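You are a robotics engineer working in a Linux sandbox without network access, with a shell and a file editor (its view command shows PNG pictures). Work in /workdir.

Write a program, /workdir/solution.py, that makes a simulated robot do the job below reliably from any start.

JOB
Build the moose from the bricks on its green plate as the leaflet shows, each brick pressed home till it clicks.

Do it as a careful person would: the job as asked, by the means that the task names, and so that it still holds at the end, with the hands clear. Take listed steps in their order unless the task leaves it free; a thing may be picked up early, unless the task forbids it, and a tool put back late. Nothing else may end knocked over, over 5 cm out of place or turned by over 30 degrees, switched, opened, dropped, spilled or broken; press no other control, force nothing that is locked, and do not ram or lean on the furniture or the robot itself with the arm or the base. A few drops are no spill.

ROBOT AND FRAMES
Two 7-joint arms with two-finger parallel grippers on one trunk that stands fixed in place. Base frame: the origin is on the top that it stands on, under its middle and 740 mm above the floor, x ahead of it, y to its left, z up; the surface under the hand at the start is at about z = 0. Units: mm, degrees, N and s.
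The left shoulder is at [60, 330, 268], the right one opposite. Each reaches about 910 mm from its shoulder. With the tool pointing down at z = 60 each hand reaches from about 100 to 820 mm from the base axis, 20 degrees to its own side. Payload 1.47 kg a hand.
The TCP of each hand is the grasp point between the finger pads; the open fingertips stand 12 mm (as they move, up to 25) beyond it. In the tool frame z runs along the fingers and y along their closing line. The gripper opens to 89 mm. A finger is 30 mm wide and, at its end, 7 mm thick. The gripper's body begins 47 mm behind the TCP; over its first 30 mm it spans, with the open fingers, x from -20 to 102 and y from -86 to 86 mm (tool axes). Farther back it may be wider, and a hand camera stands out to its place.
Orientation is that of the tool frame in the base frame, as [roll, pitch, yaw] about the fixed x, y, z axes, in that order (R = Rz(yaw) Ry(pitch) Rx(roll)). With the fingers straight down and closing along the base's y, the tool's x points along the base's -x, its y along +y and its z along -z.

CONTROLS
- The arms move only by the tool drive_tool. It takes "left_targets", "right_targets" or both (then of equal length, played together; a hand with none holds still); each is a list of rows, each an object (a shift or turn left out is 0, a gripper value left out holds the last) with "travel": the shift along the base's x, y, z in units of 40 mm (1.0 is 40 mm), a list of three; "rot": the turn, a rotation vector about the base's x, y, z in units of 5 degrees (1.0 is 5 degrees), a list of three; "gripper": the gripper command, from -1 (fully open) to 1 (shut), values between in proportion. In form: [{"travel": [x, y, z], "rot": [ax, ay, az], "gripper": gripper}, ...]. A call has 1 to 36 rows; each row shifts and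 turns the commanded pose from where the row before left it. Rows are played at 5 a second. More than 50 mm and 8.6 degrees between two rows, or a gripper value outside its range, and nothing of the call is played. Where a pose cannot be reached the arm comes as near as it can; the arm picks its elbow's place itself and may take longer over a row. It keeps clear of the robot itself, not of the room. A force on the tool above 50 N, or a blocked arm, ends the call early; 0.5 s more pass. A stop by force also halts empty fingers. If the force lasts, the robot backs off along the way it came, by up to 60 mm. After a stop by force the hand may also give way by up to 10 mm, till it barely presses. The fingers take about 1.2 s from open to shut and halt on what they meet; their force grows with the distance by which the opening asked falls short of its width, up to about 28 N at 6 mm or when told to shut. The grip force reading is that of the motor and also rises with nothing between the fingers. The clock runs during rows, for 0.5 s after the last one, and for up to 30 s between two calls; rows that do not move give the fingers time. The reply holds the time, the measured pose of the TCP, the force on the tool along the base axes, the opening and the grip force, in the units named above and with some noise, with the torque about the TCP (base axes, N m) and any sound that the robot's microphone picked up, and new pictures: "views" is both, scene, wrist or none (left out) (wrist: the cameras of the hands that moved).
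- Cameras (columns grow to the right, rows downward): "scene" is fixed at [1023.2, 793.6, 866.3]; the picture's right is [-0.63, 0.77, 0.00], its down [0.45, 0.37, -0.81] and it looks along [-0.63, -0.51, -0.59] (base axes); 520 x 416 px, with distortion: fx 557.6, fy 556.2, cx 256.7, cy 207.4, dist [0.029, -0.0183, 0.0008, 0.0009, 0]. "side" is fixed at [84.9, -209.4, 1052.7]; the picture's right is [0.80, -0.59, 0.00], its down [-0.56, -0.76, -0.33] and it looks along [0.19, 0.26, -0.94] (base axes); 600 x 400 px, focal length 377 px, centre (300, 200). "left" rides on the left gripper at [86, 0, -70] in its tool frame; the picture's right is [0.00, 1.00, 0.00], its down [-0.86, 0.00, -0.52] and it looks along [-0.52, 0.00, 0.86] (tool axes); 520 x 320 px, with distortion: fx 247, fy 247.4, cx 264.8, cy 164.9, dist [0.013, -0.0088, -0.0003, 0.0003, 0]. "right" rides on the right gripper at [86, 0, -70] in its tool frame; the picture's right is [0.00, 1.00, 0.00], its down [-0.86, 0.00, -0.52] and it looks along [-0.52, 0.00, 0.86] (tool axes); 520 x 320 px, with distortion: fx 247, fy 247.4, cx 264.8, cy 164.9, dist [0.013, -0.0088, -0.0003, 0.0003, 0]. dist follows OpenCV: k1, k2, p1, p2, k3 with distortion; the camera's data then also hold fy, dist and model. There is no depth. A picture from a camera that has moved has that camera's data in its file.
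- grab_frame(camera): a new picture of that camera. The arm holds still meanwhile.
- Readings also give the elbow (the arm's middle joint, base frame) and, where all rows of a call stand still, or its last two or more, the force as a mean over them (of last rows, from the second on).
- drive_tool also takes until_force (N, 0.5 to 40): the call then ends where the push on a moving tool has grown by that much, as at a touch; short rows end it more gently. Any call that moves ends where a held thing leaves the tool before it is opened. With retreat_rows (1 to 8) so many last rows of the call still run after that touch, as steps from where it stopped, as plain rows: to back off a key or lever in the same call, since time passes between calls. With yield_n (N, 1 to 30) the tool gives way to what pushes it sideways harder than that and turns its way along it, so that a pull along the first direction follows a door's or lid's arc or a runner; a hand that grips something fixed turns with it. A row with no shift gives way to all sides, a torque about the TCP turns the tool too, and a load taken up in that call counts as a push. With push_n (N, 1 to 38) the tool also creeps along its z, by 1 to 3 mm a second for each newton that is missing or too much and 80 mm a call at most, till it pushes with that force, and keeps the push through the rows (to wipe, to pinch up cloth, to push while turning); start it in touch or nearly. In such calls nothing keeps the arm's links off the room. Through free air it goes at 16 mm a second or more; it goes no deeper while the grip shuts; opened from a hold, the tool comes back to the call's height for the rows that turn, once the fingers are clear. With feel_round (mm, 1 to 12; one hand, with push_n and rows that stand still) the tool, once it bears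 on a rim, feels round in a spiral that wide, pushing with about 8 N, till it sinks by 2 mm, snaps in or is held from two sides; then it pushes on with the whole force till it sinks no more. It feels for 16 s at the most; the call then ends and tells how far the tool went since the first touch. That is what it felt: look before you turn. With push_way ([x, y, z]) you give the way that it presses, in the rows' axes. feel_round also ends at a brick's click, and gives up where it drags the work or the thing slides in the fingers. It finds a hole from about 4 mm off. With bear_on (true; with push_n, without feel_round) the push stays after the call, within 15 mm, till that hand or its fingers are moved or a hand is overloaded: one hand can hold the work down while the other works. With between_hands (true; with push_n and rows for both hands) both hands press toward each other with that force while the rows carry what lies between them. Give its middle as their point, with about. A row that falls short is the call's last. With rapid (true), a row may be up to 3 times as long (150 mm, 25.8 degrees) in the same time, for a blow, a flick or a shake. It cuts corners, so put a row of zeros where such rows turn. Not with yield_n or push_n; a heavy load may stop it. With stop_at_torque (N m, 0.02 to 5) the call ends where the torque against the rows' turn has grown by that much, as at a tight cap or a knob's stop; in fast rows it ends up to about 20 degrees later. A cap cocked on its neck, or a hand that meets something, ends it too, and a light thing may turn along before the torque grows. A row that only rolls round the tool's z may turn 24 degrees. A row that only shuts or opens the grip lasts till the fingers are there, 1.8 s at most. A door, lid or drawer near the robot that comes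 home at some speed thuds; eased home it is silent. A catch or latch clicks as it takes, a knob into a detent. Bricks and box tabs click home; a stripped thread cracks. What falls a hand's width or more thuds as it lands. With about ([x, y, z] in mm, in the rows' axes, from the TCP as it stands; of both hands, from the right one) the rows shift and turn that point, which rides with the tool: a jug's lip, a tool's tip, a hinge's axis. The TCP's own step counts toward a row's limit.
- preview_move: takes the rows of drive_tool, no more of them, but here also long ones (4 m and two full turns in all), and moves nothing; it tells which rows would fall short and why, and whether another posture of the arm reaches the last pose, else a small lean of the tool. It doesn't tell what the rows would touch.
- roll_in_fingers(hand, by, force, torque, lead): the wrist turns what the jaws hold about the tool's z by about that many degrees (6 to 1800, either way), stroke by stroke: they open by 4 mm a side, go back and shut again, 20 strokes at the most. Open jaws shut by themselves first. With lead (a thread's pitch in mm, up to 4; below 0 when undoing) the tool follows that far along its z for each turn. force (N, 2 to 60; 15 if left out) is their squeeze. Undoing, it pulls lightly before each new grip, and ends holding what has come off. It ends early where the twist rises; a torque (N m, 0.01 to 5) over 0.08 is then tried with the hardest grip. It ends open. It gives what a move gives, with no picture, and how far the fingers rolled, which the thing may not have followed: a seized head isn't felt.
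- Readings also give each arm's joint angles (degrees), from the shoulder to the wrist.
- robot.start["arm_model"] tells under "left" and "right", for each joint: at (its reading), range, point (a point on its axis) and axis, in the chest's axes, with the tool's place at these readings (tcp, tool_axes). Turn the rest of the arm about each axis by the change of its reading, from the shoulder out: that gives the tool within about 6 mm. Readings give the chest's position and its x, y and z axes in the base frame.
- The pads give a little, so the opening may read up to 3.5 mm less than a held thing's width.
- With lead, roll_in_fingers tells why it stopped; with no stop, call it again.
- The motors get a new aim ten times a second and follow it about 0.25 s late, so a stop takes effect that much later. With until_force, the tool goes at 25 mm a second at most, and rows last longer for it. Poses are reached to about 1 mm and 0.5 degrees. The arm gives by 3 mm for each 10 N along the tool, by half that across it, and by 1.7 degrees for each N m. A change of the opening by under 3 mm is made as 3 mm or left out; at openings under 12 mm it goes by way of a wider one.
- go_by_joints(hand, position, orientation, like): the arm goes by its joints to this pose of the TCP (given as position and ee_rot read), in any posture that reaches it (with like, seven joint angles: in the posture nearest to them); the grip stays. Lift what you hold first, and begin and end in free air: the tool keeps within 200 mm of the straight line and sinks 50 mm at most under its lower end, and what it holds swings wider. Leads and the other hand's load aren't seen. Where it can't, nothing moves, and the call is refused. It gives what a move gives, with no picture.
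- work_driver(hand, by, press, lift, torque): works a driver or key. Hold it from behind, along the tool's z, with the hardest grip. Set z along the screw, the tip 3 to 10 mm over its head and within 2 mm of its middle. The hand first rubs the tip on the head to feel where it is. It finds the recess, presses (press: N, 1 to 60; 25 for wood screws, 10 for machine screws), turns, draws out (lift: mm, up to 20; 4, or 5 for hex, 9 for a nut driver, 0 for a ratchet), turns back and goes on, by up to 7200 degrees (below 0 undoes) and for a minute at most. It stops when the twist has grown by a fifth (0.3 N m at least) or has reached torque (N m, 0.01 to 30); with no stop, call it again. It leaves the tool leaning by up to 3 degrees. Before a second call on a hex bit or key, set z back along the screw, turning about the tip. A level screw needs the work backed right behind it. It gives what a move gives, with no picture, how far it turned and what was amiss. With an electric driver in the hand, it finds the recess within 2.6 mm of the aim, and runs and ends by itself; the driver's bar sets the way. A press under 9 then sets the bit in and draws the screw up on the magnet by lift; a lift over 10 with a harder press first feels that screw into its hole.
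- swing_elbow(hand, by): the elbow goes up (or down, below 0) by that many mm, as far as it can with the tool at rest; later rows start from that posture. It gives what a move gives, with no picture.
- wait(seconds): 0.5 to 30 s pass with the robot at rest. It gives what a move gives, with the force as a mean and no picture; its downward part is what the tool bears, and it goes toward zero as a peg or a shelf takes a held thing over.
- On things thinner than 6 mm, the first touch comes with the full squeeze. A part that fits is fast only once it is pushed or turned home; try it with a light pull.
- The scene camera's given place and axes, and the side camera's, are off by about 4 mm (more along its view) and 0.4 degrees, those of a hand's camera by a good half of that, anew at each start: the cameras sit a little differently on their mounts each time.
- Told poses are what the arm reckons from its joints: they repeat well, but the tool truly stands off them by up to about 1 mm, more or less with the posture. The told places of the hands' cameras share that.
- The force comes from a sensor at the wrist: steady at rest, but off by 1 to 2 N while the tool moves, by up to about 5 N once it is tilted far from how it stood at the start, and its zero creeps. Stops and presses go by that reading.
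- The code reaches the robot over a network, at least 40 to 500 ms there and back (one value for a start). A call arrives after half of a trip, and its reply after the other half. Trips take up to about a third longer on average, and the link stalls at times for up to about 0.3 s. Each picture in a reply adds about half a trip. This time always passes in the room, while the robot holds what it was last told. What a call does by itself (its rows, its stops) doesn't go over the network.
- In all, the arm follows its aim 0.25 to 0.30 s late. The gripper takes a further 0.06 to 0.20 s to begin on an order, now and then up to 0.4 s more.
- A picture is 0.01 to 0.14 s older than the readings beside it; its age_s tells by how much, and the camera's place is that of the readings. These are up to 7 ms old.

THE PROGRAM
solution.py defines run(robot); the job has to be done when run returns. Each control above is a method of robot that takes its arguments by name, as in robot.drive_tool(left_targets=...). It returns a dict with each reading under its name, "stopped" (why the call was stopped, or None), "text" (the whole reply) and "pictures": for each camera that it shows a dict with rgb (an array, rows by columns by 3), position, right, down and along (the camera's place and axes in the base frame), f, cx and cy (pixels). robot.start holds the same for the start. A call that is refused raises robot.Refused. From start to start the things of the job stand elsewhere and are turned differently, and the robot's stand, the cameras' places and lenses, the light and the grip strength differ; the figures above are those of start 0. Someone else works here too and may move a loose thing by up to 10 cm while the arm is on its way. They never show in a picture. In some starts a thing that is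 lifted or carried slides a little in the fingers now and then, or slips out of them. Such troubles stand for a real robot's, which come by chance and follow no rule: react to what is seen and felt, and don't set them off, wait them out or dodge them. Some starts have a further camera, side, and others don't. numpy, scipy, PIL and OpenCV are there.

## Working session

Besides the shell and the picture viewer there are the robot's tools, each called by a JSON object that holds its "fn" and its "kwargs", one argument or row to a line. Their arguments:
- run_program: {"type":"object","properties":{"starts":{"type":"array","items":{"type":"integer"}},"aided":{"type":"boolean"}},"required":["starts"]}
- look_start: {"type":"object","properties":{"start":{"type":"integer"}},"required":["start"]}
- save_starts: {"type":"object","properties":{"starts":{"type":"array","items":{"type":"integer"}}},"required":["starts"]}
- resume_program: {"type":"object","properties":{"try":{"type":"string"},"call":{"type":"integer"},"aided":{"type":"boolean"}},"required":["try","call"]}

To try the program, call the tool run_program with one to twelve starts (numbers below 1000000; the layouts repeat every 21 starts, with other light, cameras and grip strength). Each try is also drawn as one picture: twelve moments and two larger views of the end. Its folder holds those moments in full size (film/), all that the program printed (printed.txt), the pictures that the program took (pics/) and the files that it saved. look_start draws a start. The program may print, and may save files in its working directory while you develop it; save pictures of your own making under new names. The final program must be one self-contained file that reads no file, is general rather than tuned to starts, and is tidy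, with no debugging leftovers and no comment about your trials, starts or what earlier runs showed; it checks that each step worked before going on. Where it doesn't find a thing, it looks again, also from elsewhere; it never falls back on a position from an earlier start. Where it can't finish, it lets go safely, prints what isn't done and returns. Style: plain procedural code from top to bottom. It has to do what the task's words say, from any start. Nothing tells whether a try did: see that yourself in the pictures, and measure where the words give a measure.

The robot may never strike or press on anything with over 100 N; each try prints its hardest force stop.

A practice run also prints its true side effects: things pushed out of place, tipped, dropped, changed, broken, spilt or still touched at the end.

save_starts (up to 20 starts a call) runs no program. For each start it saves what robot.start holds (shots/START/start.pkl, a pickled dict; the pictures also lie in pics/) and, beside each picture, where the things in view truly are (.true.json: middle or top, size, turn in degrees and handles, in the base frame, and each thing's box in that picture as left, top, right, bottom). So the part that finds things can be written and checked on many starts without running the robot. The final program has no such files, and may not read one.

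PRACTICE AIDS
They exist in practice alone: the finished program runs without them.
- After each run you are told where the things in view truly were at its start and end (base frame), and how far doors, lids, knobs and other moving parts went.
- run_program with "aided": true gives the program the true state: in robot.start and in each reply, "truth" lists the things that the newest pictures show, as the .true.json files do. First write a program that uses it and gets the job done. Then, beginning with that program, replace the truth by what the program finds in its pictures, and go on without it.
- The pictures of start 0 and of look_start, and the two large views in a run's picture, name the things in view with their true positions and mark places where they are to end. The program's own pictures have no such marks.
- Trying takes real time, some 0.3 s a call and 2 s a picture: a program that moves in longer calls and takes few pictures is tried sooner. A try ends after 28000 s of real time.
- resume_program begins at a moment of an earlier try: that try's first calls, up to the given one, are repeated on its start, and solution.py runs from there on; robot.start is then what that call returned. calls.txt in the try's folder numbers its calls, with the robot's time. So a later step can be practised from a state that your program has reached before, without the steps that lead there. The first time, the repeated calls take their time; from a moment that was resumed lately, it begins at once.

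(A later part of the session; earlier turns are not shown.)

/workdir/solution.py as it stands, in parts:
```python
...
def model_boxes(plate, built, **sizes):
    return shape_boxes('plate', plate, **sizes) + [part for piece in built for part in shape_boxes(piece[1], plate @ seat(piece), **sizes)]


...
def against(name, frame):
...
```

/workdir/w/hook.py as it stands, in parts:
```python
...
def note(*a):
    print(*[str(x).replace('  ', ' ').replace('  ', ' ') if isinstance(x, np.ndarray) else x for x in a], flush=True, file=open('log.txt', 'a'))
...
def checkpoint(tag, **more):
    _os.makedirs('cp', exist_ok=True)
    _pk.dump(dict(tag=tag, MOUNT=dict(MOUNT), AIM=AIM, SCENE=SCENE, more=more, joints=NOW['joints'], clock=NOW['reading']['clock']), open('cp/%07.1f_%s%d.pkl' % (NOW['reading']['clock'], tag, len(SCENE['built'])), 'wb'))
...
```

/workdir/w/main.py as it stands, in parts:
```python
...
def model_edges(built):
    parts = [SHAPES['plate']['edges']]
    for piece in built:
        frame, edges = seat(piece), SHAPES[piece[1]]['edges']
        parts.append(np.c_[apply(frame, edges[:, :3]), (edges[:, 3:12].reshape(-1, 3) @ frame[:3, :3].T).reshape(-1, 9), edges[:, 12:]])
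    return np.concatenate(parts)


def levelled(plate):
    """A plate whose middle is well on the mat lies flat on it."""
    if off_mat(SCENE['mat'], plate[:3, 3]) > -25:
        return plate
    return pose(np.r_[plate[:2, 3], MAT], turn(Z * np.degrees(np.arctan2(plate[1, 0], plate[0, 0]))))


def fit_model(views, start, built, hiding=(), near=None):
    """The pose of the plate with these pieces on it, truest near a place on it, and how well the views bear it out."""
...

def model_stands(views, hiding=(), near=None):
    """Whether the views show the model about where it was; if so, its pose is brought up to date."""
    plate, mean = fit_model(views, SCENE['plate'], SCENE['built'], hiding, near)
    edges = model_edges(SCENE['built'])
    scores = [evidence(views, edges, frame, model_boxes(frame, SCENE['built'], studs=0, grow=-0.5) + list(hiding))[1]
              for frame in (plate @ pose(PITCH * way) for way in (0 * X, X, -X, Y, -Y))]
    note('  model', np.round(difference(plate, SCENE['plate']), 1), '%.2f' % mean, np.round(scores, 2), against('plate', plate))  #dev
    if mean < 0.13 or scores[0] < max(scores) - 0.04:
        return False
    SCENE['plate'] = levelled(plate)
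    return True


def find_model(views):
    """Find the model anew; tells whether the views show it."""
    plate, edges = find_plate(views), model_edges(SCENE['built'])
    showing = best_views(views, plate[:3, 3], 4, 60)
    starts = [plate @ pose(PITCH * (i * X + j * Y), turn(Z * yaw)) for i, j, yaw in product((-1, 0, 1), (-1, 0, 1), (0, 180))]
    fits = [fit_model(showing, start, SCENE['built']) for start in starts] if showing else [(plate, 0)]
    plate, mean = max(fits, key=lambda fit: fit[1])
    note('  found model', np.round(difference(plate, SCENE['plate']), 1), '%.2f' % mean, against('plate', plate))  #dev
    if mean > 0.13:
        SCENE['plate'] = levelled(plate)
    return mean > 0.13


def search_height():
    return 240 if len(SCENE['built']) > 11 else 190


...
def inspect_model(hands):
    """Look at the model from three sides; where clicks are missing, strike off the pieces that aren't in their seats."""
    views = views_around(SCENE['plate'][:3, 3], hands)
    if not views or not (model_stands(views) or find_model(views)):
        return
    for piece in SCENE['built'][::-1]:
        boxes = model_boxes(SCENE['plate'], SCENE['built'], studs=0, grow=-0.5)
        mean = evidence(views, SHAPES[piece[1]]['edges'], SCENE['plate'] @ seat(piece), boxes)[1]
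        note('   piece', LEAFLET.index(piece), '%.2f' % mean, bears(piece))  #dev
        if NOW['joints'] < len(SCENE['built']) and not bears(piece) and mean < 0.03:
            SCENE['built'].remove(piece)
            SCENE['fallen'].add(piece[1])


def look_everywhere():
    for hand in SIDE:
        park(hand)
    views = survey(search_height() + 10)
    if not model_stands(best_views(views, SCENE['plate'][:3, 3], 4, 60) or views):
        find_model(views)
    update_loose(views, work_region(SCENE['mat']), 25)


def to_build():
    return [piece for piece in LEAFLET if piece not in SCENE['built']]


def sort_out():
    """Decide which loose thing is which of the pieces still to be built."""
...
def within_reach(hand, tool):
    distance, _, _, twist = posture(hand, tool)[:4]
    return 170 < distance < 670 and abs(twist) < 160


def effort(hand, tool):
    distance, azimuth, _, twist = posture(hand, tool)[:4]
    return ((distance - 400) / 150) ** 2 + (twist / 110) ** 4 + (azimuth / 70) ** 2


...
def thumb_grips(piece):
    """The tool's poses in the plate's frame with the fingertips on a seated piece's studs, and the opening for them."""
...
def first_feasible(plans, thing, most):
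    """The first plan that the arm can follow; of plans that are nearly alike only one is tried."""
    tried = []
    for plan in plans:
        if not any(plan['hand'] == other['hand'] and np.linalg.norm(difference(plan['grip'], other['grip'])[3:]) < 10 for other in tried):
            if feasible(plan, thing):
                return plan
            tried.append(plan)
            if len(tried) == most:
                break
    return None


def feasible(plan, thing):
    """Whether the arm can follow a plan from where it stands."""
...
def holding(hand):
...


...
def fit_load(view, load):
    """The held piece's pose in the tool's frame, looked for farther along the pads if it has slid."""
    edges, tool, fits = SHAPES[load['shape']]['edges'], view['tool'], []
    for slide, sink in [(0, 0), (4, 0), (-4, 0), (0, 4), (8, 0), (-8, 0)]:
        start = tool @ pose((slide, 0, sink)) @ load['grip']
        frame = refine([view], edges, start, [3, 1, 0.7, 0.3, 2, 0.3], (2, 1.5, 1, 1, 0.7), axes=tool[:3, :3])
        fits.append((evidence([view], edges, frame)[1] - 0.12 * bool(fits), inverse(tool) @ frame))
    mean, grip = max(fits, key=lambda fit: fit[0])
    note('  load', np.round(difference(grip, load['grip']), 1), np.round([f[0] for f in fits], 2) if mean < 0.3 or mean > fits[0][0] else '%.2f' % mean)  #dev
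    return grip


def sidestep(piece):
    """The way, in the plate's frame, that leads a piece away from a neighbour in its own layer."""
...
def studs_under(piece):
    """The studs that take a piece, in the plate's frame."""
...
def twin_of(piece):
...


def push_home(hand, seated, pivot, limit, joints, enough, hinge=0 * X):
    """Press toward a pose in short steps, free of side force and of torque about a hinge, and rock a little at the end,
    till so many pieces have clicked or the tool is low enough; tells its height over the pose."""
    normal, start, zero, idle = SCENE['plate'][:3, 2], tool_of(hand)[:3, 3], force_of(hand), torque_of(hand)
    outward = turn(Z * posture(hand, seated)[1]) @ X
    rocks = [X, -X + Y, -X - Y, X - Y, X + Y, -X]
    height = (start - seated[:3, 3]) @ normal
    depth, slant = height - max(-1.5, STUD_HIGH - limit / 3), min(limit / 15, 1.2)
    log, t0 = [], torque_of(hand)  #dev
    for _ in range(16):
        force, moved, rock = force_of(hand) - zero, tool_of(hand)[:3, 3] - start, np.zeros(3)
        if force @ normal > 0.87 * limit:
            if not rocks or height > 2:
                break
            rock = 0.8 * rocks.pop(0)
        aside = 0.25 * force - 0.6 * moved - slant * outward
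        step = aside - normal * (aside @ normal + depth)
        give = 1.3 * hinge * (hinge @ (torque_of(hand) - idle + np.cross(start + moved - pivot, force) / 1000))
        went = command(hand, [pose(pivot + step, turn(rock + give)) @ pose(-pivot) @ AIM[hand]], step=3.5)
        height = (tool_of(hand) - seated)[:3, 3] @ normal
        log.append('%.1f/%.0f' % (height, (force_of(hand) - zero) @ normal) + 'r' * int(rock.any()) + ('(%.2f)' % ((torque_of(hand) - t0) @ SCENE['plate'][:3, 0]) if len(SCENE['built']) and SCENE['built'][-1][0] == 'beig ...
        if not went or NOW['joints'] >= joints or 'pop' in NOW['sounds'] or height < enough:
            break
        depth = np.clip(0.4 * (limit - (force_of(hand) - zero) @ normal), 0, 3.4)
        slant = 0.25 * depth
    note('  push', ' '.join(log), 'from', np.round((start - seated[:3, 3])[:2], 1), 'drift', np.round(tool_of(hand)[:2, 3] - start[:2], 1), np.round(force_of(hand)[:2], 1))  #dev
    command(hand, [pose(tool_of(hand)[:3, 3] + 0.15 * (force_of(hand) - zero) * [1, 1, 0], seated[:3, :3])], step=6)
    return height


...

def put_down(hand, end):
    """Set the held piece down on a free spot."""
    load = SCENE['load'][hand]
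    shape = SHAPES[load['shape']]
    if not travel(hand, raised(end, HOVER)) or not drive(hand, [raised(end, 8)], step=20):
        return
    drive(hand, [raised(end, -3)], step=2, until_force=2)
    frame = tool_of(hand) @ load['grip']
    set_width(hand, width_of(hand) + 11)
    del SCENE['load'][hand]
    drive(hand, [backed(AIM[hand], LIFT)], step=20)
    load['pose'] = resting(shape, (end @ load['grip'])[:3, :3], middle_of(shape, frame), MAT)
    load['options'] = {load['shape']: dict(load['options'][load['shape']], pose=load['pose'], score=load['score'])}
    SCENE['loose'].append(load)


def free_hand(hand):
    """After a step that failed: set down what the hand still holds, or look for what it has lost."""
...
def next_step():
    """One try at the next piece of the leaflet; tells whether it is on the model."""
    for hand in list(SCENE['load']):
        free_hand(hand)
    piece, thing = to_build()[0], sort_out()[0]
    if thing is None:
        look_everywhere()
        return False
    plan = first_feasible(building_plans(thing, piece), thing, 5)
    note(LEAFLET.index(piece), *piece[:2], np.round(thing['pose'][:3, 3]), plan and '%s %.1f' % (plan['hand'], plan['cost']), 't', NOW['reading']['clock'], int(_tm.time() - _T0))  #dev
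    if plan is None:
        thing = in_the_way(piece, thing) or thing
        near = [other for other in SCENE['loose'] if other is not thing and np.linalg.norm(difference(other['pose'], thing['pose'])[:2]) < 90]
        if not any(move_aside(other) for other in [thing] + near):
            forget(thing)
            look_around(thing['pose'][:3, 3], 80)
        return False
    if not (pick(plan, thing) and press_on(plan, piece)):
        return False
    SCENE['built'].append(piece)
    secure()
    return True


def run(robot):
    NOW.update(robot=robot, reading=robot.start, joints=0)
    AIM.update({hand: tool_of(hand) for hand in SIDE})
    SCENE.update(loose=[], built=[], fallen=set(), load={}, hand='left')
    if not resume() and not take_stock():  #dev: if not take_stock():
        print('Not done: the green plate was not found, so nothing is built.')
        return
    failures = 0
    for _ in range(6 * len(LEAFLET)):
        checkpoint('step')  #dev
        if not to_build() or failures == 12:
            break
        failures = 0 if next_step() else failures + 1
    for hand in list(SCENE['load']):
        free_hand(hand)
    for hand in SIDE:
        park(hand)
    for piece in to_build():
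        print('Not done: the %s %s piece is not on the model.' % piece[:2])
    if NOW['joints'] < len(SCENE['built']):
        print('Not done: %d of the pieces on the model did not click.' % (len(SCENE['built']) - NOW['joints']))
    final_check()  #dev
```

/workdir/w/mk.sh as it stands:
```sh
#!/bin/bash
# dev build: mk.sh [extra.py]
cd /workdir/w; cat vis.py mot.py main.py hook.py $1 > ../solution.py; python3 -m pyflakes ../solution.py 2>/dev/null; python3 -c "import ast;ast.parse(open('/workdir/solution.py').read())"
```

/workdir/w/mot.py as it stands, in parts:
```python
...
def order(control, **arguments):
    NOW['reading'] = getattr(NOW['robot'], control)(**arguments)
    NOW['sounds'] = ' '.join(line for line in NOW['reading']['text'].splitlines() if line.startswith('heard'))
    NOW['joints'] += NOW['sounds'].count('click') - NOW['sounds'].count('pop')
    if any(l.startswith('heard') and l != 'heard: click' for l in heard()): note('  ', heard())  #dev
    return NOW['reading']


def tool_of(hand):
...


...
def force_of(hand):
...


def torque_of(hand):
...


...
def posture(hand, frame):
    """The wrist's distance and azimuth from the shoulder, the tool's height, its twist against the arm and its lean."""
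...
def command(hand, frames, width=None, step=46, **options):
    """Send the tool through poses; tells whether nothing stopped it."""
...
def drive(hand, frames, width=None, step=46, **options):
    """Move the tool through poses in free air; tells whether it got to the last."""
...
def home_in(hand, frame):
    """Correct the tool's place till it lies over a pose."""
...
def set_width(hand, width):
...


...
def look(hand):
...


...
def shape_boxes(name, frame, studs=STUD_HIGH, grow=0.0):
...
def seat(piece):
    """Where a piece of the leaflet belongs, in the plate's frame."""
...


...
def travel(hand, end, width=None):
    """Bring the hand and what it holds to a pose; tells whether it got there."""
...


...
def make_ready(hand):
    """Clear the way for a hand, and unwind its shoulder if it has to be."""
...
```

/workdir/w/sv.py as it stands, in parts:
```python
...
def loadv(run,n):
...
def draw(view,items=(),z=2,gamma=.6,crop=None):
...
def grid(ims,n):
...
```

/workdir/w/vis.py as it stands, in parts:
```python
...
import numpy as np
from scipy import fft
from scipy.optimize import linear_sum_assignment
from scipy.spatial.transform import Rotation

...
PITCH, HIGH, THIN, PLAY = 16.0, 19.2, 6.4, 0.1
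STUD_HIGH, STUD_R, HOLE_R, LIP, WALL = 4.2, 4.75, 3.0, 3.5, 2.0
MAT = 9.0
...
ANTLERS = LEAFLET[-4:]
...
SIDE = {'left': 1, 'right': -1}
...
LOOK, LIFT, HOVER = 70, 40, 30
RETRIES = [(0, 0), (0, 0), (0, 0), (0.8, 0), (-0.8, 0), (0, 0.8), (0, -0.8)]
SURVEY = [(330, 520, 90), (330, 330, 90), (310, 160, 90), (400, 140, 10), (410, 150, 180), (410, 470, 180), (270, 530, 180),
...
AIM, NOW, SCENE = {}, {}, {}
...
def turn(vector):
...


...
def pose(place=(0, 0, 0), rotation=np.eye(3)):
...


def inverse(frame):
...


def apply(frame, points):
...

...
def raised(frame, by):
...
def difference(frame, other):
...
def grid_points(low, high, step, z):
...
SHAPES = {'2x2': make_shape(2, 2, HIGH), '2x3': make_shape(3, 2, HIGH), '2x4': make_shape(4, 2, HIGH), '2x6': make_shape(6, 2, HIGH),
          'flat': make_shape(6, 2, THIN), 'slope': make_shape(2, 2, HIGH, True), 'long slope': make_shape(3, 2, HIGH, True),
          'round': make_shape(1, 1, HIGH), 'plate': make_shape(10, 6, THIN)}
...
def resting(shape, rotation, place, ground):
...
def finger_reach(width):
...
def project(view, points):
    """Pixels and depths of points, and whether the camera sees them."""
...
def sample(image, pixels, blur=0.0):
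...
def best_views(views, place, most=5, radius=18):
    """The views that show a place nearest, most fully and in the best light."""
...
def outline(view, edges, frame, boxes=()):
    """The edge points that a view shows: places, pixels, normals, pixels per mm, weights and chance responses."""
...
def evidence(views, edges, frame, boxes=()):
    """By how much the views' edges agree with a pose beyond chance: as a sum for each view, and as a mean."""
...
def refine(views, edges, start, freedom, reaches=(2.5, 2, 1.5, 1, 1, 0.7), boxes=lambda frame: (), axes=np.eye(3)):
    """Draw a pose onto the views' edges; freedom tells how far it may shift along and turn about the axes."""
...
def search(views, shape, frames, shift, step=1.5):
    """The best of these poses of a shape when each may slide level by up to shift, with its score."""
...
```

```bash
cd /workdir/w && mkdir -p bak18 && cp vis.py mot.py main.py hook.py bak18/ && python3 - <<'EOF'
import re
m=open('main.py').read()
v=open('vis.py').read()
t=open('mot.py').read()

# --- pushing
a=m.index('def push_home('); b=m.index('def put_down(')
new='''def push_home(hand, seated, pivot, limits, joints, enough, rocks=ROCKS):
    """Press toward a pose in short steps, free of side force, and rock a little at the end, till so many pieces have clicked
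    or the tool is low enough; tells its height over the pose. The force goes beyond the first limit only on studs that have entered."""
    normal, start, zero = SCENE['plate'][:3, 2], tool_of(hand)[:3, 3], force_of(hand)
    outward = turn(Z * posture(hand, seated)[1]) @ X
    limit, rocks, height = limits[0], list(rocks), (start - seated[:3, 3]) @ normal
    depth, slant = height - max(-1.5, STUD_HIGH - limit / 3), min(limit / 15, 1.2)
    force, rock = np.zeros(3), np.zeros(3)
    log, t0 = [], torque_of(hand)  #dev
    for _ in range(20):
        aside = 0.25 * force - 0.6 * (tool_of(hand)[:3, 3] - start) - slant * outward
        step = aside - normal * (aside @ normal + depth)
        went = command(hand, [pose(pivot + step, turn(rock)) @ pose(-pivot) @ AIM[hand]], step=3.5)
        height, force, rock = (tool_of(hand) - seated)[:3, 3] @ normal, force_of(hand) - zero, np.zeros(3)
        if not log: at = (inverse(seated) @ tool_of(hand))[:2, 3]  #dev
        log.append('%.1f/%.0f' % (height, force @ normal) + 'r' * int(len(rocks) < len(ROCKS) and len(rocks) > 0) + ('(%.2f)' % ((torque_of(hand) - t0) @ SCENE['plate'][:3, 0]) if limits[0] > 15 and SCENE['built'] and SCENE['built'][-1] in ANTLERS else '') + NOW['sounds'][6:].upper())  #dev
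        if not went or NOW['joints'] >= joints or 'pop' in NOW['sounds'] or height < enough or np.linalg.norm(force[:2]) > 4 + limit / 7:
            break
        if force @ normal > 0.87 * limit:
            if limit < limits[1] and height < ENTERED:
                limit *= 1.15
            elif rocks and height < 2:
                rock = 0.8 * rocks.pop(0)
            else:
                break
        depth = np.clip(0.4 * (limit - force @ normal), 0, 3.4)
        slant = 0.25 * depth
    note('  push', ' '.join(log), 'at', np.round(at, 1), 'drift', np.round(tool_of(hand)[:2, 3] - start[:2], 1), np.round(force[:2], 1))  #dev
    command(hand, [pose(tool_of(hand)[:3, 3] + 0.15 * force * [1, 1, 0], seated[:3, :3])], step=6)
    return height


def push_for(piece):
    """The force limits for a held piece, the height where its push ends, the height where it is on its studs, and the aims to try.
    A hard push on one antler would pry the thin plate off, so there the tops of the studs are felt first."""
    firm = min(14 + 3.2 * len(studs_under(piece)), 42)
    if piece not in ANTLERS:
        return (firm, firm), 2.4 if piece[1] == 'flat' else -4, 2.8, RETRIES
    if piece[1] == 'slope':
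        return (6.5, 6.5), 2.2, ENTERED, [FEELER] + RETRIES
    return (4.6, 7.5), -4, 2.2, [FEELER] + [(along - 0.5, across) for along, across in RETRIES]


def line_up(hand, piece, tops=None):
    """Measure the held piece and the model by a look; tops is the tool's height when the piece bears on the tops of its studs."""
    view, load = look(hand), SCENE['load'][hand]
    if not holding(hand):
        return False
    grip = fit_load(view, load)
    if np.linalg.norm(difference(grip, load['grip'])[3:]) > 6:
        load['grip'] = grip
        return False
    if not model_stands([view], shape_boxes(piece[1], view['tool'] @ grip, grow=0.5), seat(piece)[:3, 3]):
        drive(hand, [raised(AIM[hand], 40)], step=20)
        inspect_model([hand])
        return False
    frame = view['tool'] @ pose(grip[:3, 3], load['grip'][:3, :3])
    if tops is not None:
        frame[2, 3] = (SCENE['plate'] @ seat(piece))[2, 3] + STUD_HIGH + view['tool'][2, 3] - tops
        frame = refine([view], SHAPES[piece[1]]['edges'], frame, [2, 2, 0.05, 0.1, 0.1, 0.3], (1.5, 1, 1, 0.7))
        note('  bearing', np.round(difference(frame, SCENE['plate'] @ seat(piece)), 1), np.round(difference(inverse(view['tool']) @ frame, load['grip']), 1))  #dev
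    load['grip'] = pose((inverse(view['tool']) @ frame)[:3, 3], load['grip'][:3, :3])
    return True


def press_on(plan, piece):
    """Carry the held piece to its seat and push it onto its studs; tells whether it is on them."""
    hand = plan['hand']
    load, tops = SCENE['load'][hand], -np.inf
    load['grip'] = load['grip'] @ plan['spin']
    limits, enough, on_studs, aims = push_for(piece)

    def tool_at(height, aside=0.0):
        return SCENE['plate'] @ pose(Z * height + aside * sidestep(piece)) @ seat(piece) @ inverse(load['grip'])

    if not travel(hand, tool_at(HOVER)) or not line_up(hand, piece):
        return False
    if sidestep(piece).any() and not (drive(hand, [tool_at(HOVER - 3, 2)]) and drive(hand, [tool_at(8, 2)], step=5, until_force=3)):
        return False
    checkpoint('press', plan=plan, piece=piece)  #dev
    for aim in aims:
        above = tool_at(7) @ pose((*aim, 0))
        if not drive(hand, [above], step=10):
            return False
        home_in(hand, above)
        joints = NOW['joints'] = min(NOW['joints'], len(SCENE['built']))
        pivot = apply(SCENE['plate'], studs_under(piece).mean(0))
        clicks = NOW['clicks']
        height = push_home(hand, tool_at(0), pivot, limits[:1] * 2 if aim is FEELER else limits,
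                           joints + 1 if piece in ANTLERS else len(SCENE['built']) + 1, enough)
        if NOW['clicks'] > clicks and height < ENTERED or height < on_studs and aim is not FEELER:
            SCENE['waiting'] = NOW['clicks'] == clicks and piece in ANTLERS and twin_of(piece) not in SCENE['built']
            set_width(hand, load['span'] + 7)
            del SCENE['load'][hand]
            drive(hand, [raised(AIM[hand], 35)], step=20)
            return True
        tops = max(tops, tool_at(height)[2, 3])
        if NOW['joints'] < joints or not line_up(hand, piece, tops):
            return False
    return False


def thumb_press(piece, joints):
    """Press on a piece of the model with the fingertips, on an antler together with its twin, till so many pieces have clicked."""
    grips, width = thumb_grips(piece)
    options = [(hand, grip, SCENE['plate'] @ grip) for hand in SIDE for grip in grips]
    options = [(effort(hand, tool) + abs(posture(hand, tool)[3] - posture(hand, AIM[hand])[3]) / 60 + 3 * (hand != SCENE['hand']), hand, grip)
               for hand, grip, tool in options if within_reach(hand, tool)]
    for _, hand, grip in sorted(options, key=lambda option: option[0]):
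        make_ready(hand)
        if not travel(hand, SCENE['plate'] @ raised(grip, HOVER), width):
            continue
        SCENE['hand'] = hand
        set_width(hand, width)
        if not model_stands([look(hand)], near=grip[:3, 3]):
            inspect_model(SIDE)
        elif drive(hand, [SCENE['plate'] @ raised(grip, 7)], step=10):
            seated = SCENE['plate'] @ grip
            limit = min(20 + 3.2 * len(studs_under(piece)) * (1 + (piece in ANTLERS)), 42)
            push_home(hand, seated, apply(seated, Z * finger_reach(width)), (limit, limit), joints, -3, () if piece in ANTLERS else ROCKS)
            drive(hand, [raised(AIM[hand], 35)], step=20)
        return


def secure():
    """Press on the model, the newest piece first, till each piece has clicked; a lone antler may wait for its twin."""
    joints = len(SCENE['built']) - SCENE['waiting']
    for piece in SCENE['built'][::-1] + SCENE['built'][-2:][::-1]:
        if NOW['joints'] < joints and piece in SCENE['built'] and (piece not in ANTLERS or twin_of(piece) in SCENE['built']):
            thumb_press(piece, joints)
    if NOW['joints'] < joints:
        inspect_model(SIDE)


'''
m=m[:a]+new+m[b:]
m=m.replace('''    for hand in list(SCENE['load']):
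        free_hand(hand)
    piece, thing = to_build()[0], sort_out()[0]''','''    for hand in list(SCENE['load']):
        free_hand(hand)
        secure()
    piece, thing = to_build()[0], sort_out()[0]''')
m=m.replace("NOW.update(robot=robot, reading=robot.start, joints=0)","NOW.update(robot=robot, reading=robot.start, joints=0, clicks=0)")
m=m.replace("SCENE.update(loose=[], built=[], fallen=set(), load={}, hand='left')","SCENE.update(loose=[], built=[], fallen=set(), barred=[], load={}, hand='left', waiting=False)")
t=t.replace("""    NOW['joints'] += NOW['sounds'].count('click') - NOW['sounds'].count('pop')""","""    NOW['clicks'] += NOW['sounds'].count('click')
    NOW['joints'] += NOW['sounds'].count('click') - NOW['sounds'].count('pop')""")
v=v.replace("""RETRIES = [(0, 0), (0, 0), (0, 0), (0.8, 0), (-0.8, 0), (0, 0.8), (0, -0.8)]""","""ENTERED, FEELER = 3.55, (2.5, 0)
RETRIES = [(0, 0), (0, 0), (0, 0), (0.8, 0), (-0.8, 0), (0, 0.8), (0, -0.8)]
ROCKS = [X, -X + Y, -X - Y, X - Y, X + Y, -X]""")

# --- load pitch
m=m.replace('''    """The held piece's pose in the tool's frame, looked for farther along the pads if it has slid."""
    edges, tool, fits = SHAPES[load['shape']]['edges'], view['tool'], []
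    for slide, sink in [(0, 0), (4, 0), (-4, 0), (0, 4), (8, 0), (-8, 0)]:
        start = tool @ pose((slide, 0, sink)) @ load['grip']
''','''    """The held piece's pose in the tool's frame, looked for farther off if it has slid or tipped between the pads."""
    edges, tool, fits = SHAPES[load['shape']]['edges'], view['tool'], []
    pads = pose(Z * (finger_reach(load['span']) - 6))
    for slide, sink, tip in [(0, 0, 0), (4, 0, 0), (-4, 0, 0), (0, 4, 0), (8, 0, 0), (-8, 0, 0), (0, 0, 12), (0, 0, -12)]:
        start = tool @ pads @ pose((slide, 0, sink), turn(Y * tip)) @ inverse(pads) @ load['grip']
''')
open('main.py','w').write(m); open('vis.py','w').write(v); open('mot.py','w').write(t)
EOF
cat t5.py | head -40; cat sv2.py; for s in 44 47 48 46; do f=../runs/018_start$s/log.txt; [ -f $f ] || f=../runs/018_start$s/printed.txt; echo == $s; grep -nE "model|load" $f | awk '{ if ($0 ~ /model/) print }' | tail -12 | cut -c1-150; done
```

```text
import sys; sys.path.insert(0,'/workdir')
import numpy as np, pickle, time
from solution import *
for s in map(int,sys.argv[1:]) if sys.argv[1:] else range(21):
  d=pickle.load(open(f'/workdir/w/det{s}.pkl','rb'))
  SCENE.update(hand='left',mat=d['mat'],plate=d['plate'],loose=d['things'],built=[],load={})
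  for t in SCENE['loose']:
    for o in t['options'].values():
      g=grounded(SHAPES[o['shape']],o['pose'],d['mat']); o['pose']=o['pose'] if g is None else g
  SCENE['loose']=[t for t in sort_out() if t]; L=[]
  for k,piece in enumerate(LEAFLET):
    th=sort_out()[0]; P=building_plans(th,piece)
    if not P:
        t0=time.time(); g=1; p=next(moving_plans(th,1),None)
        if p is None: g=0; p=next(moving_plans(th,0),None)
        L.append(f"{k}:{piece[1]}{np.round(th['pose'][:2,3]).astype(int).tolist()}"+(' NONE' if p is None else f" {p['hand'][0]} g{g}/{turns_to_go(th['shape'],th['pose'][:3,:3])} r{posture(p['hand'],th['pose']@p['grip'])[0]:.0f} l{angle_between((th['pose']@p['grip'])[:3,2],-Z):.0f} w{p['wide']-p['span']:.0f}")+(' %.0fs'%(time.time()-t0) if time.time()-t0>2 else ''))
    SCENE['loose']=[t for t in SCENE['loose'] if t is not th]; SCENE['built'].append(piece)
    if s==0: print(k,[len(thumb_grips(q)[0]) for q in SCENE['built']], thumb_grips(piece)[1], [int(bears(q)) for q in SCENE['built']])
  print(s,'; '.join(L))
import sys; from sv import *
ims=[]
for a in sys.argv[1:]:
    r,n=a.split(':'); r=r if '_' in r else '018_start'+r
    v,d=loadv(r,int(n.rstrip('o')))
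    items=[]
    if n.endswith('o'):
        items=[(model_edges(SCENE['built']),SCENE['plate'],model_boxes(SCENE['plate'],SCENE['built'],studs=0,grow=-.5),(255,0,255))]
        items+=[(SHAPES[l['shape']]['edges'],v['tool']@l['grip'],(),(255,255,0)) for h,l in SCENE['load'].items() if h==v['hand']]
    im=draw(v,items,z=2,crop=(140,40,390,320)); cv2.putText(im,a,(5,20),0,.7,(255,255,255),2); ims.append(im)
grid(ims,3)
== 44
171:  found model [132.6 -36.9 0.6 0.1 0.2 -93.3] -0.17 v99
172:  model [-0.7 0.1 0. -0.2 -0.1 1.1] 0.00 [-0.07 -0.19 -0.23 -0.11 -0.17] v100 err [7.9, 0.7, 0.3] 1.1
173:  model [-1.2 0.7 0. -0. 0. 0.7] -0.14 [-0.14 -0.25 -0.28 -0.11 -0.17] v103 err [7.4, 1.3, 0.3] 0.7
174:  found model [116.9 71.4 -0.5 -0.1 -0.1 5.5] -0.19 v103
175:  model [-2.4 0.7 -1.1 0. 0.2 -0.1] -0.05 [-0.05 -0.18 -0.16 -0.13 -0.14] v104 err [6.2, 1.3, -0.8] -0.1
176:  model [-0.9 0.7 -0.1 -0.1 -0. 0.7] -0.14 [-0.14 -0.25 -0.28 -0.11 -0.17] v107 err [7.6, 1.3, 0.2] 0.7
177:  found model [ 104.8 39.6 1.2 -0.5 -0.3 -174.8] -0.18 v107
178:  model [-0.5 0.7 -0.1 0. 0. 1.3] -0.15 [-0.11 -0.28 -0.25 -0.11 -0.19] v108 err [8.1, 1.3, 0.2] 1.3
179:  model [-1. 0.8 0.3 -0. 0.1 0.6] -0.14 [-0.14 -0.25 -0.27 -0.1 -0.17] v111 err [7.6, 1.4, 0.6] 0.5
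180:  found model [ 105.9 36.1 1.5 -0.5 -0. -173.7] -0.19 v111
181:  model [-1.1 0.8 -0.3 -0. 0.2 0.6] -0.14 [-0.14 -0.25 -0.27 -0.11 -0.16] v114 err [7.5, 1.4, 0.0] 0.6
182:  found model [ 106. 36.4 1.5 -0.5 -0.1 -173.3] -0.18 v114
== 47
165:  found model [ 75.6 -99.8 2.1 0.3 0.1 93.3] -0.18 v98
166:  model [-3.1 -1.6 -0.2 0. 0.1 2.3] -0.02 [-0.07 -0.19 -0.18 0.14 -0.19] v99
167:  model [-2.6 -0.3 -0.6 0. 0.5 0. ] -0.15 [-0.15 -0.29 -0.27 -0. -0.15] v102
168:  found model [129.3 118.4 -0.1 -0. -0.2 2. ] -0.20 v102
169:  model [-0.9 -0.5 0.1 0.2 -0.2 4.1] -0.01 [-0.09 -0.2 -0.21 0.25 -0.16] v103
170:  model [-2.7 -0.7 -0.8 -0.2 0.5 0. ] -0.14 [-0.14 -0.28 -0.28 0.01 -0.15] v106
171:  found model [207.5 91.8 -2.5 0.3 -0.5 -87.9] -0.12 v106
172:  model [-1.2 -3. -0.3 0. 0.1 1.5] -0.15 [-0.14 -0.26 -0.33 -0.07 -0.11] v107
173:  model [-2.5 -0.5 -0.8 -0.1 0.4 -0. ] -0.15 [-0.15 -0.29 -0.28 -0.01 -0.16] v110
174:  found model [ 76.7 104.8 0.7 0. 0.5 -86.9] -0.18 v110
175:  model [-2.5 -1.2 -1.1 -0.4 0.5 -0.3] -0.14 [-0.14 -0.28 -0.27 -0.01 -0.14] v113
176:  found model [ 76.4 105.3 0.6 0.1 0.7 -86.8] -0.18 v113
== 48
174:  model [-1. 0. -0.2 -0.1 -0.1 0.5] 0.03 [ 0. -0.17 -0.2 -0.08 -0.12] v121 err [7.1, -0.5, 0.1] 0.2
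175:  model [-2.1 0.3 0.2 0. -0.8 0.3] -0.03 [-0.03 -0.22 -0.23 -0.1 -0.11] v124 err [5.9, -0.2, 0.5] -0.0
176:  found model [ 174.4 -85.4 -1.6 0.3 -0.4 -179.2] -0.09 v124
181:  model [-1.1 0.4 -0.1 -0.1 -0.1 0.5] 0.03 [ 0. -0.17 -0.21 -0.08 -0.11] v126 err [7.0, -0.1, 0.2] 0.2
182:  model [-2.1 0.2 -0.1 -0.1 -0.8 0.2] 0.00 [ 0. -0.21 -0.22 -0.07 -0.09] v129 err [5.9, -0.3, 0.2] -0.2
183:  found model [174.1 -86.8 -2.2 0.1 0.6 179.5] -0.09 v129
188:  model [-1.1 0.1 -0.2 -0.1 -0.1 0.6] 0.04 [ 0.01 -0.16 -0.18 -0.09 -0.11] v131 err [7.1, -0.4, 0.1] 0.2
189:  model [-2.1 -0. -0.2 -0.1 -0.8 0.3] -0.01 [-0.01 -0.21 -0.22 -0.08 -0.11] v134 err [5.9, -0.5, 0.1] -0.0
190:  found model [134.9 -38.1 1.5 0.3 0.2 87.9] -0.18 v134
195:  model [-1.3 0. -0.1 -0.1 -0.1 0.8] 0.04 [ 0.02 -0.16 -0.16 -0.08 -0.12] v136 err [6.8, -0.5, 0.2] 0.4
196:  model [-2.1 0.1 0. -0. -0.8 0.2] -0.01 [-0.01 -0.22 -0.22 -0.08 -0.11] v139 err [5.9, -0.4, 0.3] -0.1
197:  found model [174.6 -87. -2.3 -0.4 0.5 179.4] -0.07 v139
== 46
193:  model [-0.7 0.1 0.2 0.2 -0.2 0.2] 0.16 [ 0.16 -0.08 -0.08 -0.06 -0.08] v128 err [0.1, 0.1, 0.5] 0.2
195:  model [ 0.2 0.1 0.2 0.2 -0.3 -0. ] 0.16 [ 0.16 -0.07 -0.07 -0.06 -0.08] v156 err [0.3, 0.2, 0.5] 0.2
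197:  model [-0.1 -0.1 0.2 0.2 -0.2 0. ] 0.16 [ 0.16 -0.07 -0.07 -0.07 -0.09] v184 err [0.2, 0.2, 0.5] 0.2
199:  model [-0.1 -0. 0.2 0.2 -0.2 -0. ] 0.16 [ 0.16 -0.08 -0.07 -0.06 -0.08] v212 err [0.1, 0.1, 0.5] 0.2
201:  model [ 0.1 -0. 0.4 0.2 -0.2 -0. ] 0.16 [ 0.16 -0.08 -0.08 -0.06 -0.08] v240 err [0.3, 0.1, 0.7] 0.2
203:  model [ 0. 0. 0. 0.1 -0.3 0. ] 0.16 [ 0.16 -0.07 -0.07 -0.06 -0.08] v268 err [0.3, 0.1, 0.3] 0.2
205:  model [-0.1 0. 0.2 0.1 -0.2 -0. ] 0.16 [ 0.16 -0.08 -0.08 -0.06 -0.08] v296 err [0.2, 0.2, 0.5] 0.2
207:  model [ 0.1 0. 0.2 0.2 -0.2 -0. ] 0.16 [ 0.16 -0.08 -0.08 -0.07 -0.08] v324 err [0.2, 0.2, 0.5] 0.1
209:  model [-0.2 -0.1 0. 0.1 -0.2 0.1] 0.16 [ 0.16 -0.08 -0.08 -0.07 -0.08] v352 err [0.1, 0.1, 0.3] 0.2
211:  model [ 0.1 -0. 0.3 0.1 -0.2 0. ] 0.17 [ 0.17 -0.07 -0.07 -0.06 -0.08] v380 err [0.2, 0.1, 0.6] 0.2
213:  model [ 0.1 0.2 0.1 0.2 -0.3 0. ] 0.15 [ 0.15 -0.08 -0.07 -0.07 -0.09] v408 err [0.4, 0.3, 0.4] 0.2
215:  model [-0.2 -0.1 0.2 0.2 -0.2 -0.1] 0.16 [ 0.16 -0.08 -0.08 -0.06 -0.08] v436 err [0.2, 0.1, 0.5] 0.2
```

```bash
cd /workdir/w && python3 - <<'EOF'
m=open('main.py').read()
a=m.index('def model_stands('); b=m.index('def search_height(')
new='''def nearby_poses(views, start, hiding):
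    """The poses within a few centimetres of a start at which the model's edges match the views best."""
    edges = model_edges(SCENE['built'])[::2]
    boxes = model_boxes(start, SCENE['built'], studs=0, grow=-0.5) + list(hiding)
    shifts, yaws = grid_points((-25, -25), (26, 26), 2.5, 0), range(-12, 13, 3)
    scores = np.zeros((len(yaws), *shifts.shape[:2]))
    for view in views:
        points, _, normals, scale, weights, _ = outline(view, edges, start, boxes)
        for k, yaw in enumerate(yaws if len(points) else []):
            pixels, _, seen = project(view, apply(start @ pose(rotation=turn(Z * yaw)) @ inverse(start), points) + shifts[..., None, :])
            field = sample(view['field'], pixels, 1.3 * np.median(scale)) @ [1, -1j]
            scores[k] += ((field * (normals @ [1, 1j]) ** 2).real * seen) @ weights
    peaks = np.argwhere(scores == maximum_filter(scores, 3))
    peaks = peaks[np.argsort(-scores[tuple(peaks.T)])[:4]]
    return [pose(shifts[i, j]) @ start @ pose(rotation=turn(Z * yaws[k])) for k, i, j in peaks]


def model_stands(views, hiding=(), near=None, starts=()):
    """Whether the views show the model about where it was or at other starts; if so, its pose is brought up to date."""
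    plate, mean = fit_model(views, SCENE['plate'], SCENE['built'], hiding, near)
    edges = model_edges(SCENE['built'])
    scores = [evidence(views, edges, frame, model_boxes(frame, SCENE['built'], studs=0, grow=-0.5) + list(hiding))[1]
              for frame in (plate @ pose(PITCH * way) for way in (0 * X, X, -X, Y, -Y))]
    note('  model', np.round(difference(plate, SCENE['plate']), 1), '%.2f' % mean, np.round(scores, 2) if mean < 0.2 or scores[0] < max(scores) else '', against('plate', plate))  #dev
    if mean < 0.16 or scores[0] < max(scores) - 0.04:
        frames = [frame for start in [SCENE['plate'], *starts] for frame in nearby_poses(views, start, hiding)]
        fits = [fit_model(views, frame, SCENE['built'], hiding, near) for frame in frames]
        plate, mean = max(fits + [(plate, mean)], key=lambda fit: fit[1])
        note('  sought', np.round(difference(plate, SCENE['plate']), 1), np.round([fit[1] for fit in fits], 2), against('plate', plate))  #dev
    if mean > 0.11:
        SCENE['plate'] = levelled(plate)
    return mean > 0.11


def find_model(views):
    """Whether the views show the model, also if it has been moved by a hand's width."""
    shape, place = SHAPES['plate'], SCENE['plate'][:3, 3]
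    showing = best_views(views, place, 4, 60) or views[:4]
    plate = search(showing, shape, [resting(shape, turn(Z * yaw), place, MAT) for yaw in range(0, 180, 3)], 120, 2.5)[1]
    return model_stands(showing, starts=[plate, plate @ pose(rotation=turn(Z * 180))])


'''
m=m[:a]+new+m[b:]
m=m.replace("if not views or not (model_stands(views) or find_model(views)):","if not views or not find_model(views):")
m=m.replace('''    if not model_stands(best_views(views, SCENE['plate'][:3, 3], 4, 60) or views):
        find_model(views)
''','''    find_model(views)
''')
open('main.py','w').write(m)
v=open('vis.py').read()
v=v.replace("from scipy import fft\n","from scipy import fft\nfrom scipy.ndimage import maximum_filter\n")
open('vis.py','w').write(v)
EOF
./mk.sh; cat sv.py; cat > t22.py <<'EOF'
from sv import *
import solution as S, time
S.note=lambda *a: print(*a)
for r,ns in [(44,[100]),(44,[101,102,103]),(47,[99]),(47,[100,101,102]),(48,[121]),(48,[122,123,124])]:
    L=[loadv('018_start%d'%r,n) for n in ns]; vs=[l[0] for l in L]; d=L[-1][1]
    S.NOW['truth']=d['truth']; t=time.time()
    hid=[b for h,l in SCENE['load'].items() if h==vs[0]['hand'] for b in shape_boxes(l['shape'],vs[0]['tool']@l['grip'],grow=.5)] if len(vs)==1 else ()
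    print(r,ns,len(SCENE['built']))
    print(model_stands(vs,hid) if len(vs)==1 else find_model(vs),'%.1fs'%(time.time()-t))
EOF
python3 t22.py
```

```text
# show stored views with overlays: sv.py run_dir n1 n2 ...
import sys,pickle; sys.path.insert(0,'/workdir')
from solution import *
def loadv(run,n):
    d=pickle.load(open(f'/workdir/runs/{run}/v/{n:03d}.pkl','rb')); MOUNT.update(d['MOUNT']); SCENE.update(d['SCENE'])
    return screened(make_view(d['pic'],d['hand'],d['tool']),d['blockers']+hand_boxes(d['tool'],d['width'])[:6]),d
def draw(view,items=(),z=2,gamma=.6,crop=None):
    im=cv2.resize(((view['rgb'][...,::-1]/255)**gamma*255).astype(np.uint8),None,fx=z,fy=z,interpolation=cv2.INTER_CUBIC)
    for edges,frame,boxes,col in items:
        for u in (outline(view,edges,frame,boxes)[1]+.5)*z-.5: cv2.circle(im,(int(round(u[0]*16)),int(round(u[1]*16))),12,col,-1,cv2.LINE_AA,4)
    return im if crop is None else im[crop[1]*z:crop[3]*z,crop[0]*z:crop[2]*z]
def grid(ims,n):
    ims=ims+[ims[0]*0]*(-len(ims)%n)
    cv2.imwrite('/workdir/w/a.png',np.vstack([np.hstack(ims[i:i+n]) for i in range(0,len(ims),n)]))
if __name__=='__main__':
    ims=[]
    for n in sys.argv[2:]:
        v,d=loadv(sys.argv[1],int(n.rstrip('o')))
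        items=[]
        if n.endswith('o'):
            items=[(model_edges(SCENE['built']),SCENE['plate'],model_boxes(SCENE['plate'],SCENE['built'],studs=0,grow=-.5),(255,0,255))]
            items+=[(SHAPES[t['shape']]['edges'],t['pose'],(),(0,255,255)) for t in SCENE['loose']]
            items+=[(SHAPES[l['shape']]['edges'],v['tool']@l['grip'],(),(255,255,0)) for h,l in SCENE['load'].items() if h==v['hand']]
        ims.append(draw(v,items,z=2,crop=(90,20,430,320)))
    grid(ims,2)
44 [100] 19
  model [-0.4  0.6  0.8 -0.1 -0.3  0.5] -0.06 [-0.06 -0.19 -0.22 -0.11 -0.18] v-1 err [8.2, 1.3, 1.1] 0.5
  sought [-8.4  0.   0.9  0.  -0.7  0.6] [ 0.29 -0.02 -0.07 -0.13] v-1 err [0.1, 0.7, 1.2] 0.6
True 1.0s
44 [101, 102, 103] 19
  model [-1.2  0.7  0.  -0.   0.   0.7] -0.14 [-0.14 -0.25 -0.28 -0.11 -0.17] v-1 err [7.4, 1.3, 0.3] 0.7
  sought [-8.3 -0.1  0.9 -0.  -0.7  0.4] [ 0.3  -0.06 -0.05 -0.12  0.3  -0.06 -0.05 -0.07 -0.17 -0.2  -0.21 -0.22] v-1 err [0.2, 0.6, 1.2] 0.4
True 9.5s
47 [99] 19
  model [-3.7 -0.8 -0.9  0.3  0.3  1.2] -0.09 [-0.09 -0.21 -0.18  0.07 -0.18] v-1
  sought [-3.5 15.4 -0.7  0.3 -0.   4.1] [ 0.27 -0.01 -0.   -0.06] v-1 err [-0.6, -0.5, -0.4] 0.3
True 1.3s
47 [100, 101, 102] 19
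  model [-2.6 -0.3 -0.6  0.   0.5  0. ] -0.15 [-0.15 -0.29 -0.27 -0.   -0.15] v-1
  sought [-3.5 15.1  0.   0.3  0.3  3.9] [ 0.17 -0.08 -0.11 -0.11  0.17 -0.11 -0.09 -0.11 -0.17 -0.17 -0.18 -0.21] v-1 err [-0.6, -0.8, 0.3] 0.1
True 9.8s
48 [121] 17
  model [-0.9 -0.2 -0.3 -0.2 -0.1  0.2] -0.00 [-0.   -0.17 -0.2  -0.08 -0.11] v-1 err [7.2, -0.6, -0.0] -0.1
  sought [-8.  -0.  -0.2 -0.1 -0.3  0.1] [ 0.33 -0.05 -0.06 -0.04] v-1 err [0.1, -0.5, 0.1] -0.2
True 0.9s
48 [122, 123, 124] 17
  model [-2.1  0.3  0.2  0.  -0.8  0.3] -0.03 [-0.03 -0.22 -0.23 -0.1  -0.11] v-1 err [5.9, -0.2, 0.5] -0.0
  sought [-7.5  0.2  0.8 -0.1 -0.2 -0.1] [ 0.36 -0.01 -0.02 -0.03  0.36 -0.01 -0.03 -0.07 -0.17 -0.09 -0.16 -0.14] v-1 err [0.6, -0.3, 1.1] -0.4
True 8.8s
```

```bash
cd /workdir/w && python3 - <<'EOF'
m=open('main.py').read()
m=m.replace('''    """The first plan that the arm can follow; of plans that are nearly alike only one is tried."""
    tried = []
    for plan in plans:
        if not any(plan['hand'] == other['hand'] and np.linalg.norm(difference(plan['grip'], other['grip'])[3:]) < 10 for other in tried):
            if feasible(plan, thing):
                return plan
            tried.append(plan)
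            if len(tried) == most:
                break
    return None
''','''    """The first plan that the arm can follow and hasn't tried yet; of plans that are nearly alike only one is tried."""
    tried = []
    for plan in plans:
        start = thing['pose'] @ plan['grip']
        apart = [difference(start, other) for hand, other in tried + SCENE['tried'] if hand == plan['hand']]
        if not any(np.linalg.norm(step[:3]) < 5 + 25 * (k < len(tried)) and np.linalg.norm(step[3:]) < 7 for k, step in enumerate(apart)):
            if feasible(plan, thing):
                SCENE['tried'].append((plan['hand'], start))
                return plan
            tried.append((plan['hand'], start))
            if len(tried) == most:
                break
    return None
''')
open('main.py','w').write(m)
EOF
f=../runs/018_start62/log.txt; [ -f $f ] || f=../runs/018_start62/printed.txt; awk '/^15 beige/{p=1} p' $f | head -90 | cut -c1-150
```

```text
15 beige slope [83. 31. 0.] None t 632.2 1070
   no r [479 88 31 4 -30 -1 0] 11 row 13: meet the other arm; short by 38.0 mm and 4.0 de
   no l [182 -85 31 -3 -30 -1 0] 11 row 8: meet the robot's body; short by 45.0 mm and 10.0
  loose 3 [('slope', [82, 30, 0], 1.0, 0.28)] missing []
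15 beige slope [418. 378. 9.] left -2.7 t 654.9 1097
  seen [-0.1 -0.1 0.1 0. 0. -0.2] 0.33 30 v79 False ['slope 31', 'long slope 24']
  load [ 0.3 0. -0.4 0. 0.7 -0. ] 0.46
  model [-0.4 0.2 0.2 -0.2 -0. 0.3] 0.27 [ 0.21 -0.02 -0.05 -0.1 -0.12] v80 err [0.6, -0.2, 0.5] 0.1
   ['heard: pop']
  push 3.3/6(0.00) 2.7/8(-0.04) 1.6/8(-0.08) POP from [-0.2 0.2] drift [ 0. -0.9] [ 0.7 -3.1]
  model [-0.1 -0.6 1.1 0.1 -0.1 -0.2] 0.28 [ 0.26 -0.05 -0.07 -0.09 -0.13] v81 err [0.5, -0.8, 1.4] -0.1
  push 0.9/5(0.07) CLICK from [ 0.2 -0.1] drift [-0.6 0.8] [0.1 1.1]
16 beige slope [82. 30. 0.] None t 692.0 1146
   no r [478 88 31 4 -30 -1 0] 11 row 13: meet the other arm; short by 37.0 mm and 4.0 de
   no l [182 -85 31 -2 -30 -1 0] 11 row 8: meet the robot's body; short by 44.0 mm and 10.0
  loose 2 [('slope', [82, 30, 0], 1.0, 0.3), ('round', [70, -30, 8], -0.0, 0.13)] missing []
16 beige slope [82. 30. 0.] None t 716.6 1171
   no r [478 88 31 5 -30 -2 0] 11 row 13: meet the other arm; short by 39.0 mm and 4.0 de
   no l [183 -86 31 -1 -30 -2 0] 11 row 8: meet the robot's body; short by 46.0 mm and 5.0 
  loose 2 [('slope', [83, 30, 0], 1.0, 0.32), ('round', [70, -26, 8], -0.0, 0.08)] missing []
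16 beige slope [83. 30. 0.] None t 744.0 1197
   no r [478 88 31 5 -30 -2 0] 11 row 13: meet the other arm; short by 36.0 mm and 4.0 de
   no l [182 -85 31 -2 -30 -2 0] 11 row 8: meet the robot's body; short by 46.0 mm and 5.0 
  loose 2 [('slope', [82, 30, 0], 1.0, 0.32), ('round', [76, 13, 8], -0.0, 0.06)] missing []
16 beige slope [82. 30. 0.] None t 770.9 1222
   no r [478 88 31 5 -30 -1 0] 11 row 13: meet the other arm; short by 36.0 mm and 4.0 de
   no l [182 -85 31 -2 -30 -1 0] 11 row 8: meet the robot's body; short by 46.0 mm and 5.0 
  loose 2 [('slope', [83, 30, 0], 1.0, 0.25)] missing []
16 beige slope [83. 30. 0.] None t 798.1 1248
   no r [479 88 31 4 -30 -1 0] 11 row 13: meet the other arm; short by 33.0 mm and 3.0 de
   no l [182 -85 31 -3 -30 -1 0] 11 row 8: meet the robot's body; short by 48.0 mm and 5.0 
  loose 2 [('slope', [83, 30, 0], 1.0, 0.28)] missing []
16 beige slope [83. 30. 0.] None t 824.5 1273
   no r [478 88 31 5 -30 -2 0] 11 row 13: meet the other arm; short by 37.0 mm and 4.0 de
   no l [182 -86 31 -1 -30 -2 0] 11 row 8: meet the robot's body; short by 45.0 mm and 5.0 
  loose 2 [('slope', [82, 30, 0], 1.0, 0.26)] missing []
16 beige slope [82. 30. 0.] None t 850.7 1299
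   no r [478 88 31 5 -30 -2 0] 11 row 13: meet the other arm; short by 37.0 mm and 4.0 de
   no l [183 -85 31 -1 -30 -2 0] 11 row 8: meet the robot's body; short by 46.0 mm and 5.0 
  loose 2 [('slope', [83, 30, 0], 1.0, 0.28), ('round', [66, -28, 8], -0.0, 0.29)] missing []
16 beige slope [83. 30. 0.] None t 878.3 1324
   no r [478 88 31 5 -30 -2 0] 11 row 13: meet the other arm; short by 37.0 mm and 4.0 de
   no l [183 -85 31 -2 -30 -2 0] 11 row 8: meet the robot's body; short by 48.0 mm and 5.0 
  move round right [259 51 28 95 33 50 0] 5 [ 345. -137. 37.] 887.6
  seen [-1. 0.8 0. 0. 0. -4.2] -0.22 -8 v103 True []
  shut 7.1 0.1 [ 0.9 -0.4 -0.5]
  loose 3 [('flat', [-92, 103, 0], 1.0, 0.08)] missing []
16 beige slope [83. 30. 0.] None t 923.8 1369
   no r [478 88 31 5 -30 -2 0] 11 row 2: meet the robot's body; short by 20.0 mm and 8.0 
   no l [183 -85 31 -2 -30 -2 0] 11 row 8: meet the robot's body; short by 48.0 mm and 5.0 
  loose 2 [('slope', [82, 31, 0], 1.0, 0.28)] missing []
16 beige slope [82. 31. 0.] None t 956.5 1398
   no r [479 88 31 4 -30 -1 0] 11 row 3: meet the other arm; short by 27.0 mm and 7.0 deg
   no l [182 -85 31 -4 -30 -1 0] 11 row 8: meet the robot's body; short by 48.0 mm and 5.0 
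  loose 2 [('slope', [82, 31, 0], 1.0, 0.34)] missing []
16 beige slope [82. 31. 0.] None t 986.4 1425
   no r [480 88 31 4 -30 -1 0] 11 row 3: meet the other arm; short by 29.0 mm and 8.0 deg
   no l [181 -85 31 -3 -30 -1 0] 11 row 8: meet the robot's body; short by 45.0 mm and 5.0 
  loose 2 [('slope', [82, 31, 0], 1.0, 0.31), ('round', [69, -28, 8], 0.0, 0.09)] missing []
16 beige slope [82. 31. 0.] None t 1016.1 1452
   no r [479 88 31 4 -30 -1 0] 11 row 3: meet the other arm; short by 29.0 mm and 8.0 deg
   no l [182 -85 31 -3 -30 -1 0] 11 row 8: meet the robot's body; short by 45.0 mm and 5.0 
  loose 2 [('slope', [82, 31, 0], 1.0, 0.35)] missing []
END built 16 joints 15 clock 1053.9 real 1484 cpu 111 MB 266
```

```bash
cd /workdir/w && cat > t23.py <<'EOF'
from sv import *
ims=[]
for n in (82,83,84):
    v,d=loadv('018_start62',n)
    th=[t for t in SCENE['loose'] if t['pose'][0,3]<100]
    im=draw(v,[(SHAPES[t['shape']]['edges'],t['pose'],(),(0,255,255)) for t in th],z=1)
    ims.append(im); print(np.round(posture(v['hand'],v['tool'])),[np.round(t['pose'],2) for t in th])
v,d=loadv('018_start62',13); ims.append(draw(v,z=1))
grid(ims,2)
print(SCENE['mat'])
EOF
python3 t23.py
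```

```text
[300. -86. 239.  86.  -0.  -0.   0.] []
[301. -86. 239. -34.   0.   0.  -0.] []
[ 301.  -86.  240. -154.    0.    0.   -0.] []
(array([[  1.        ,   0.        ,   0.        , 367.99993896],
       [  0.        ,   1.        ,   0.        ,   7.99987793],
       [  0.        ,   0.        ,   1.        ,   0.        ],
       [  0.        ,   0.        ,   0.        ,   1.        ]]), array([170.99996948, 426.99993896]))
```

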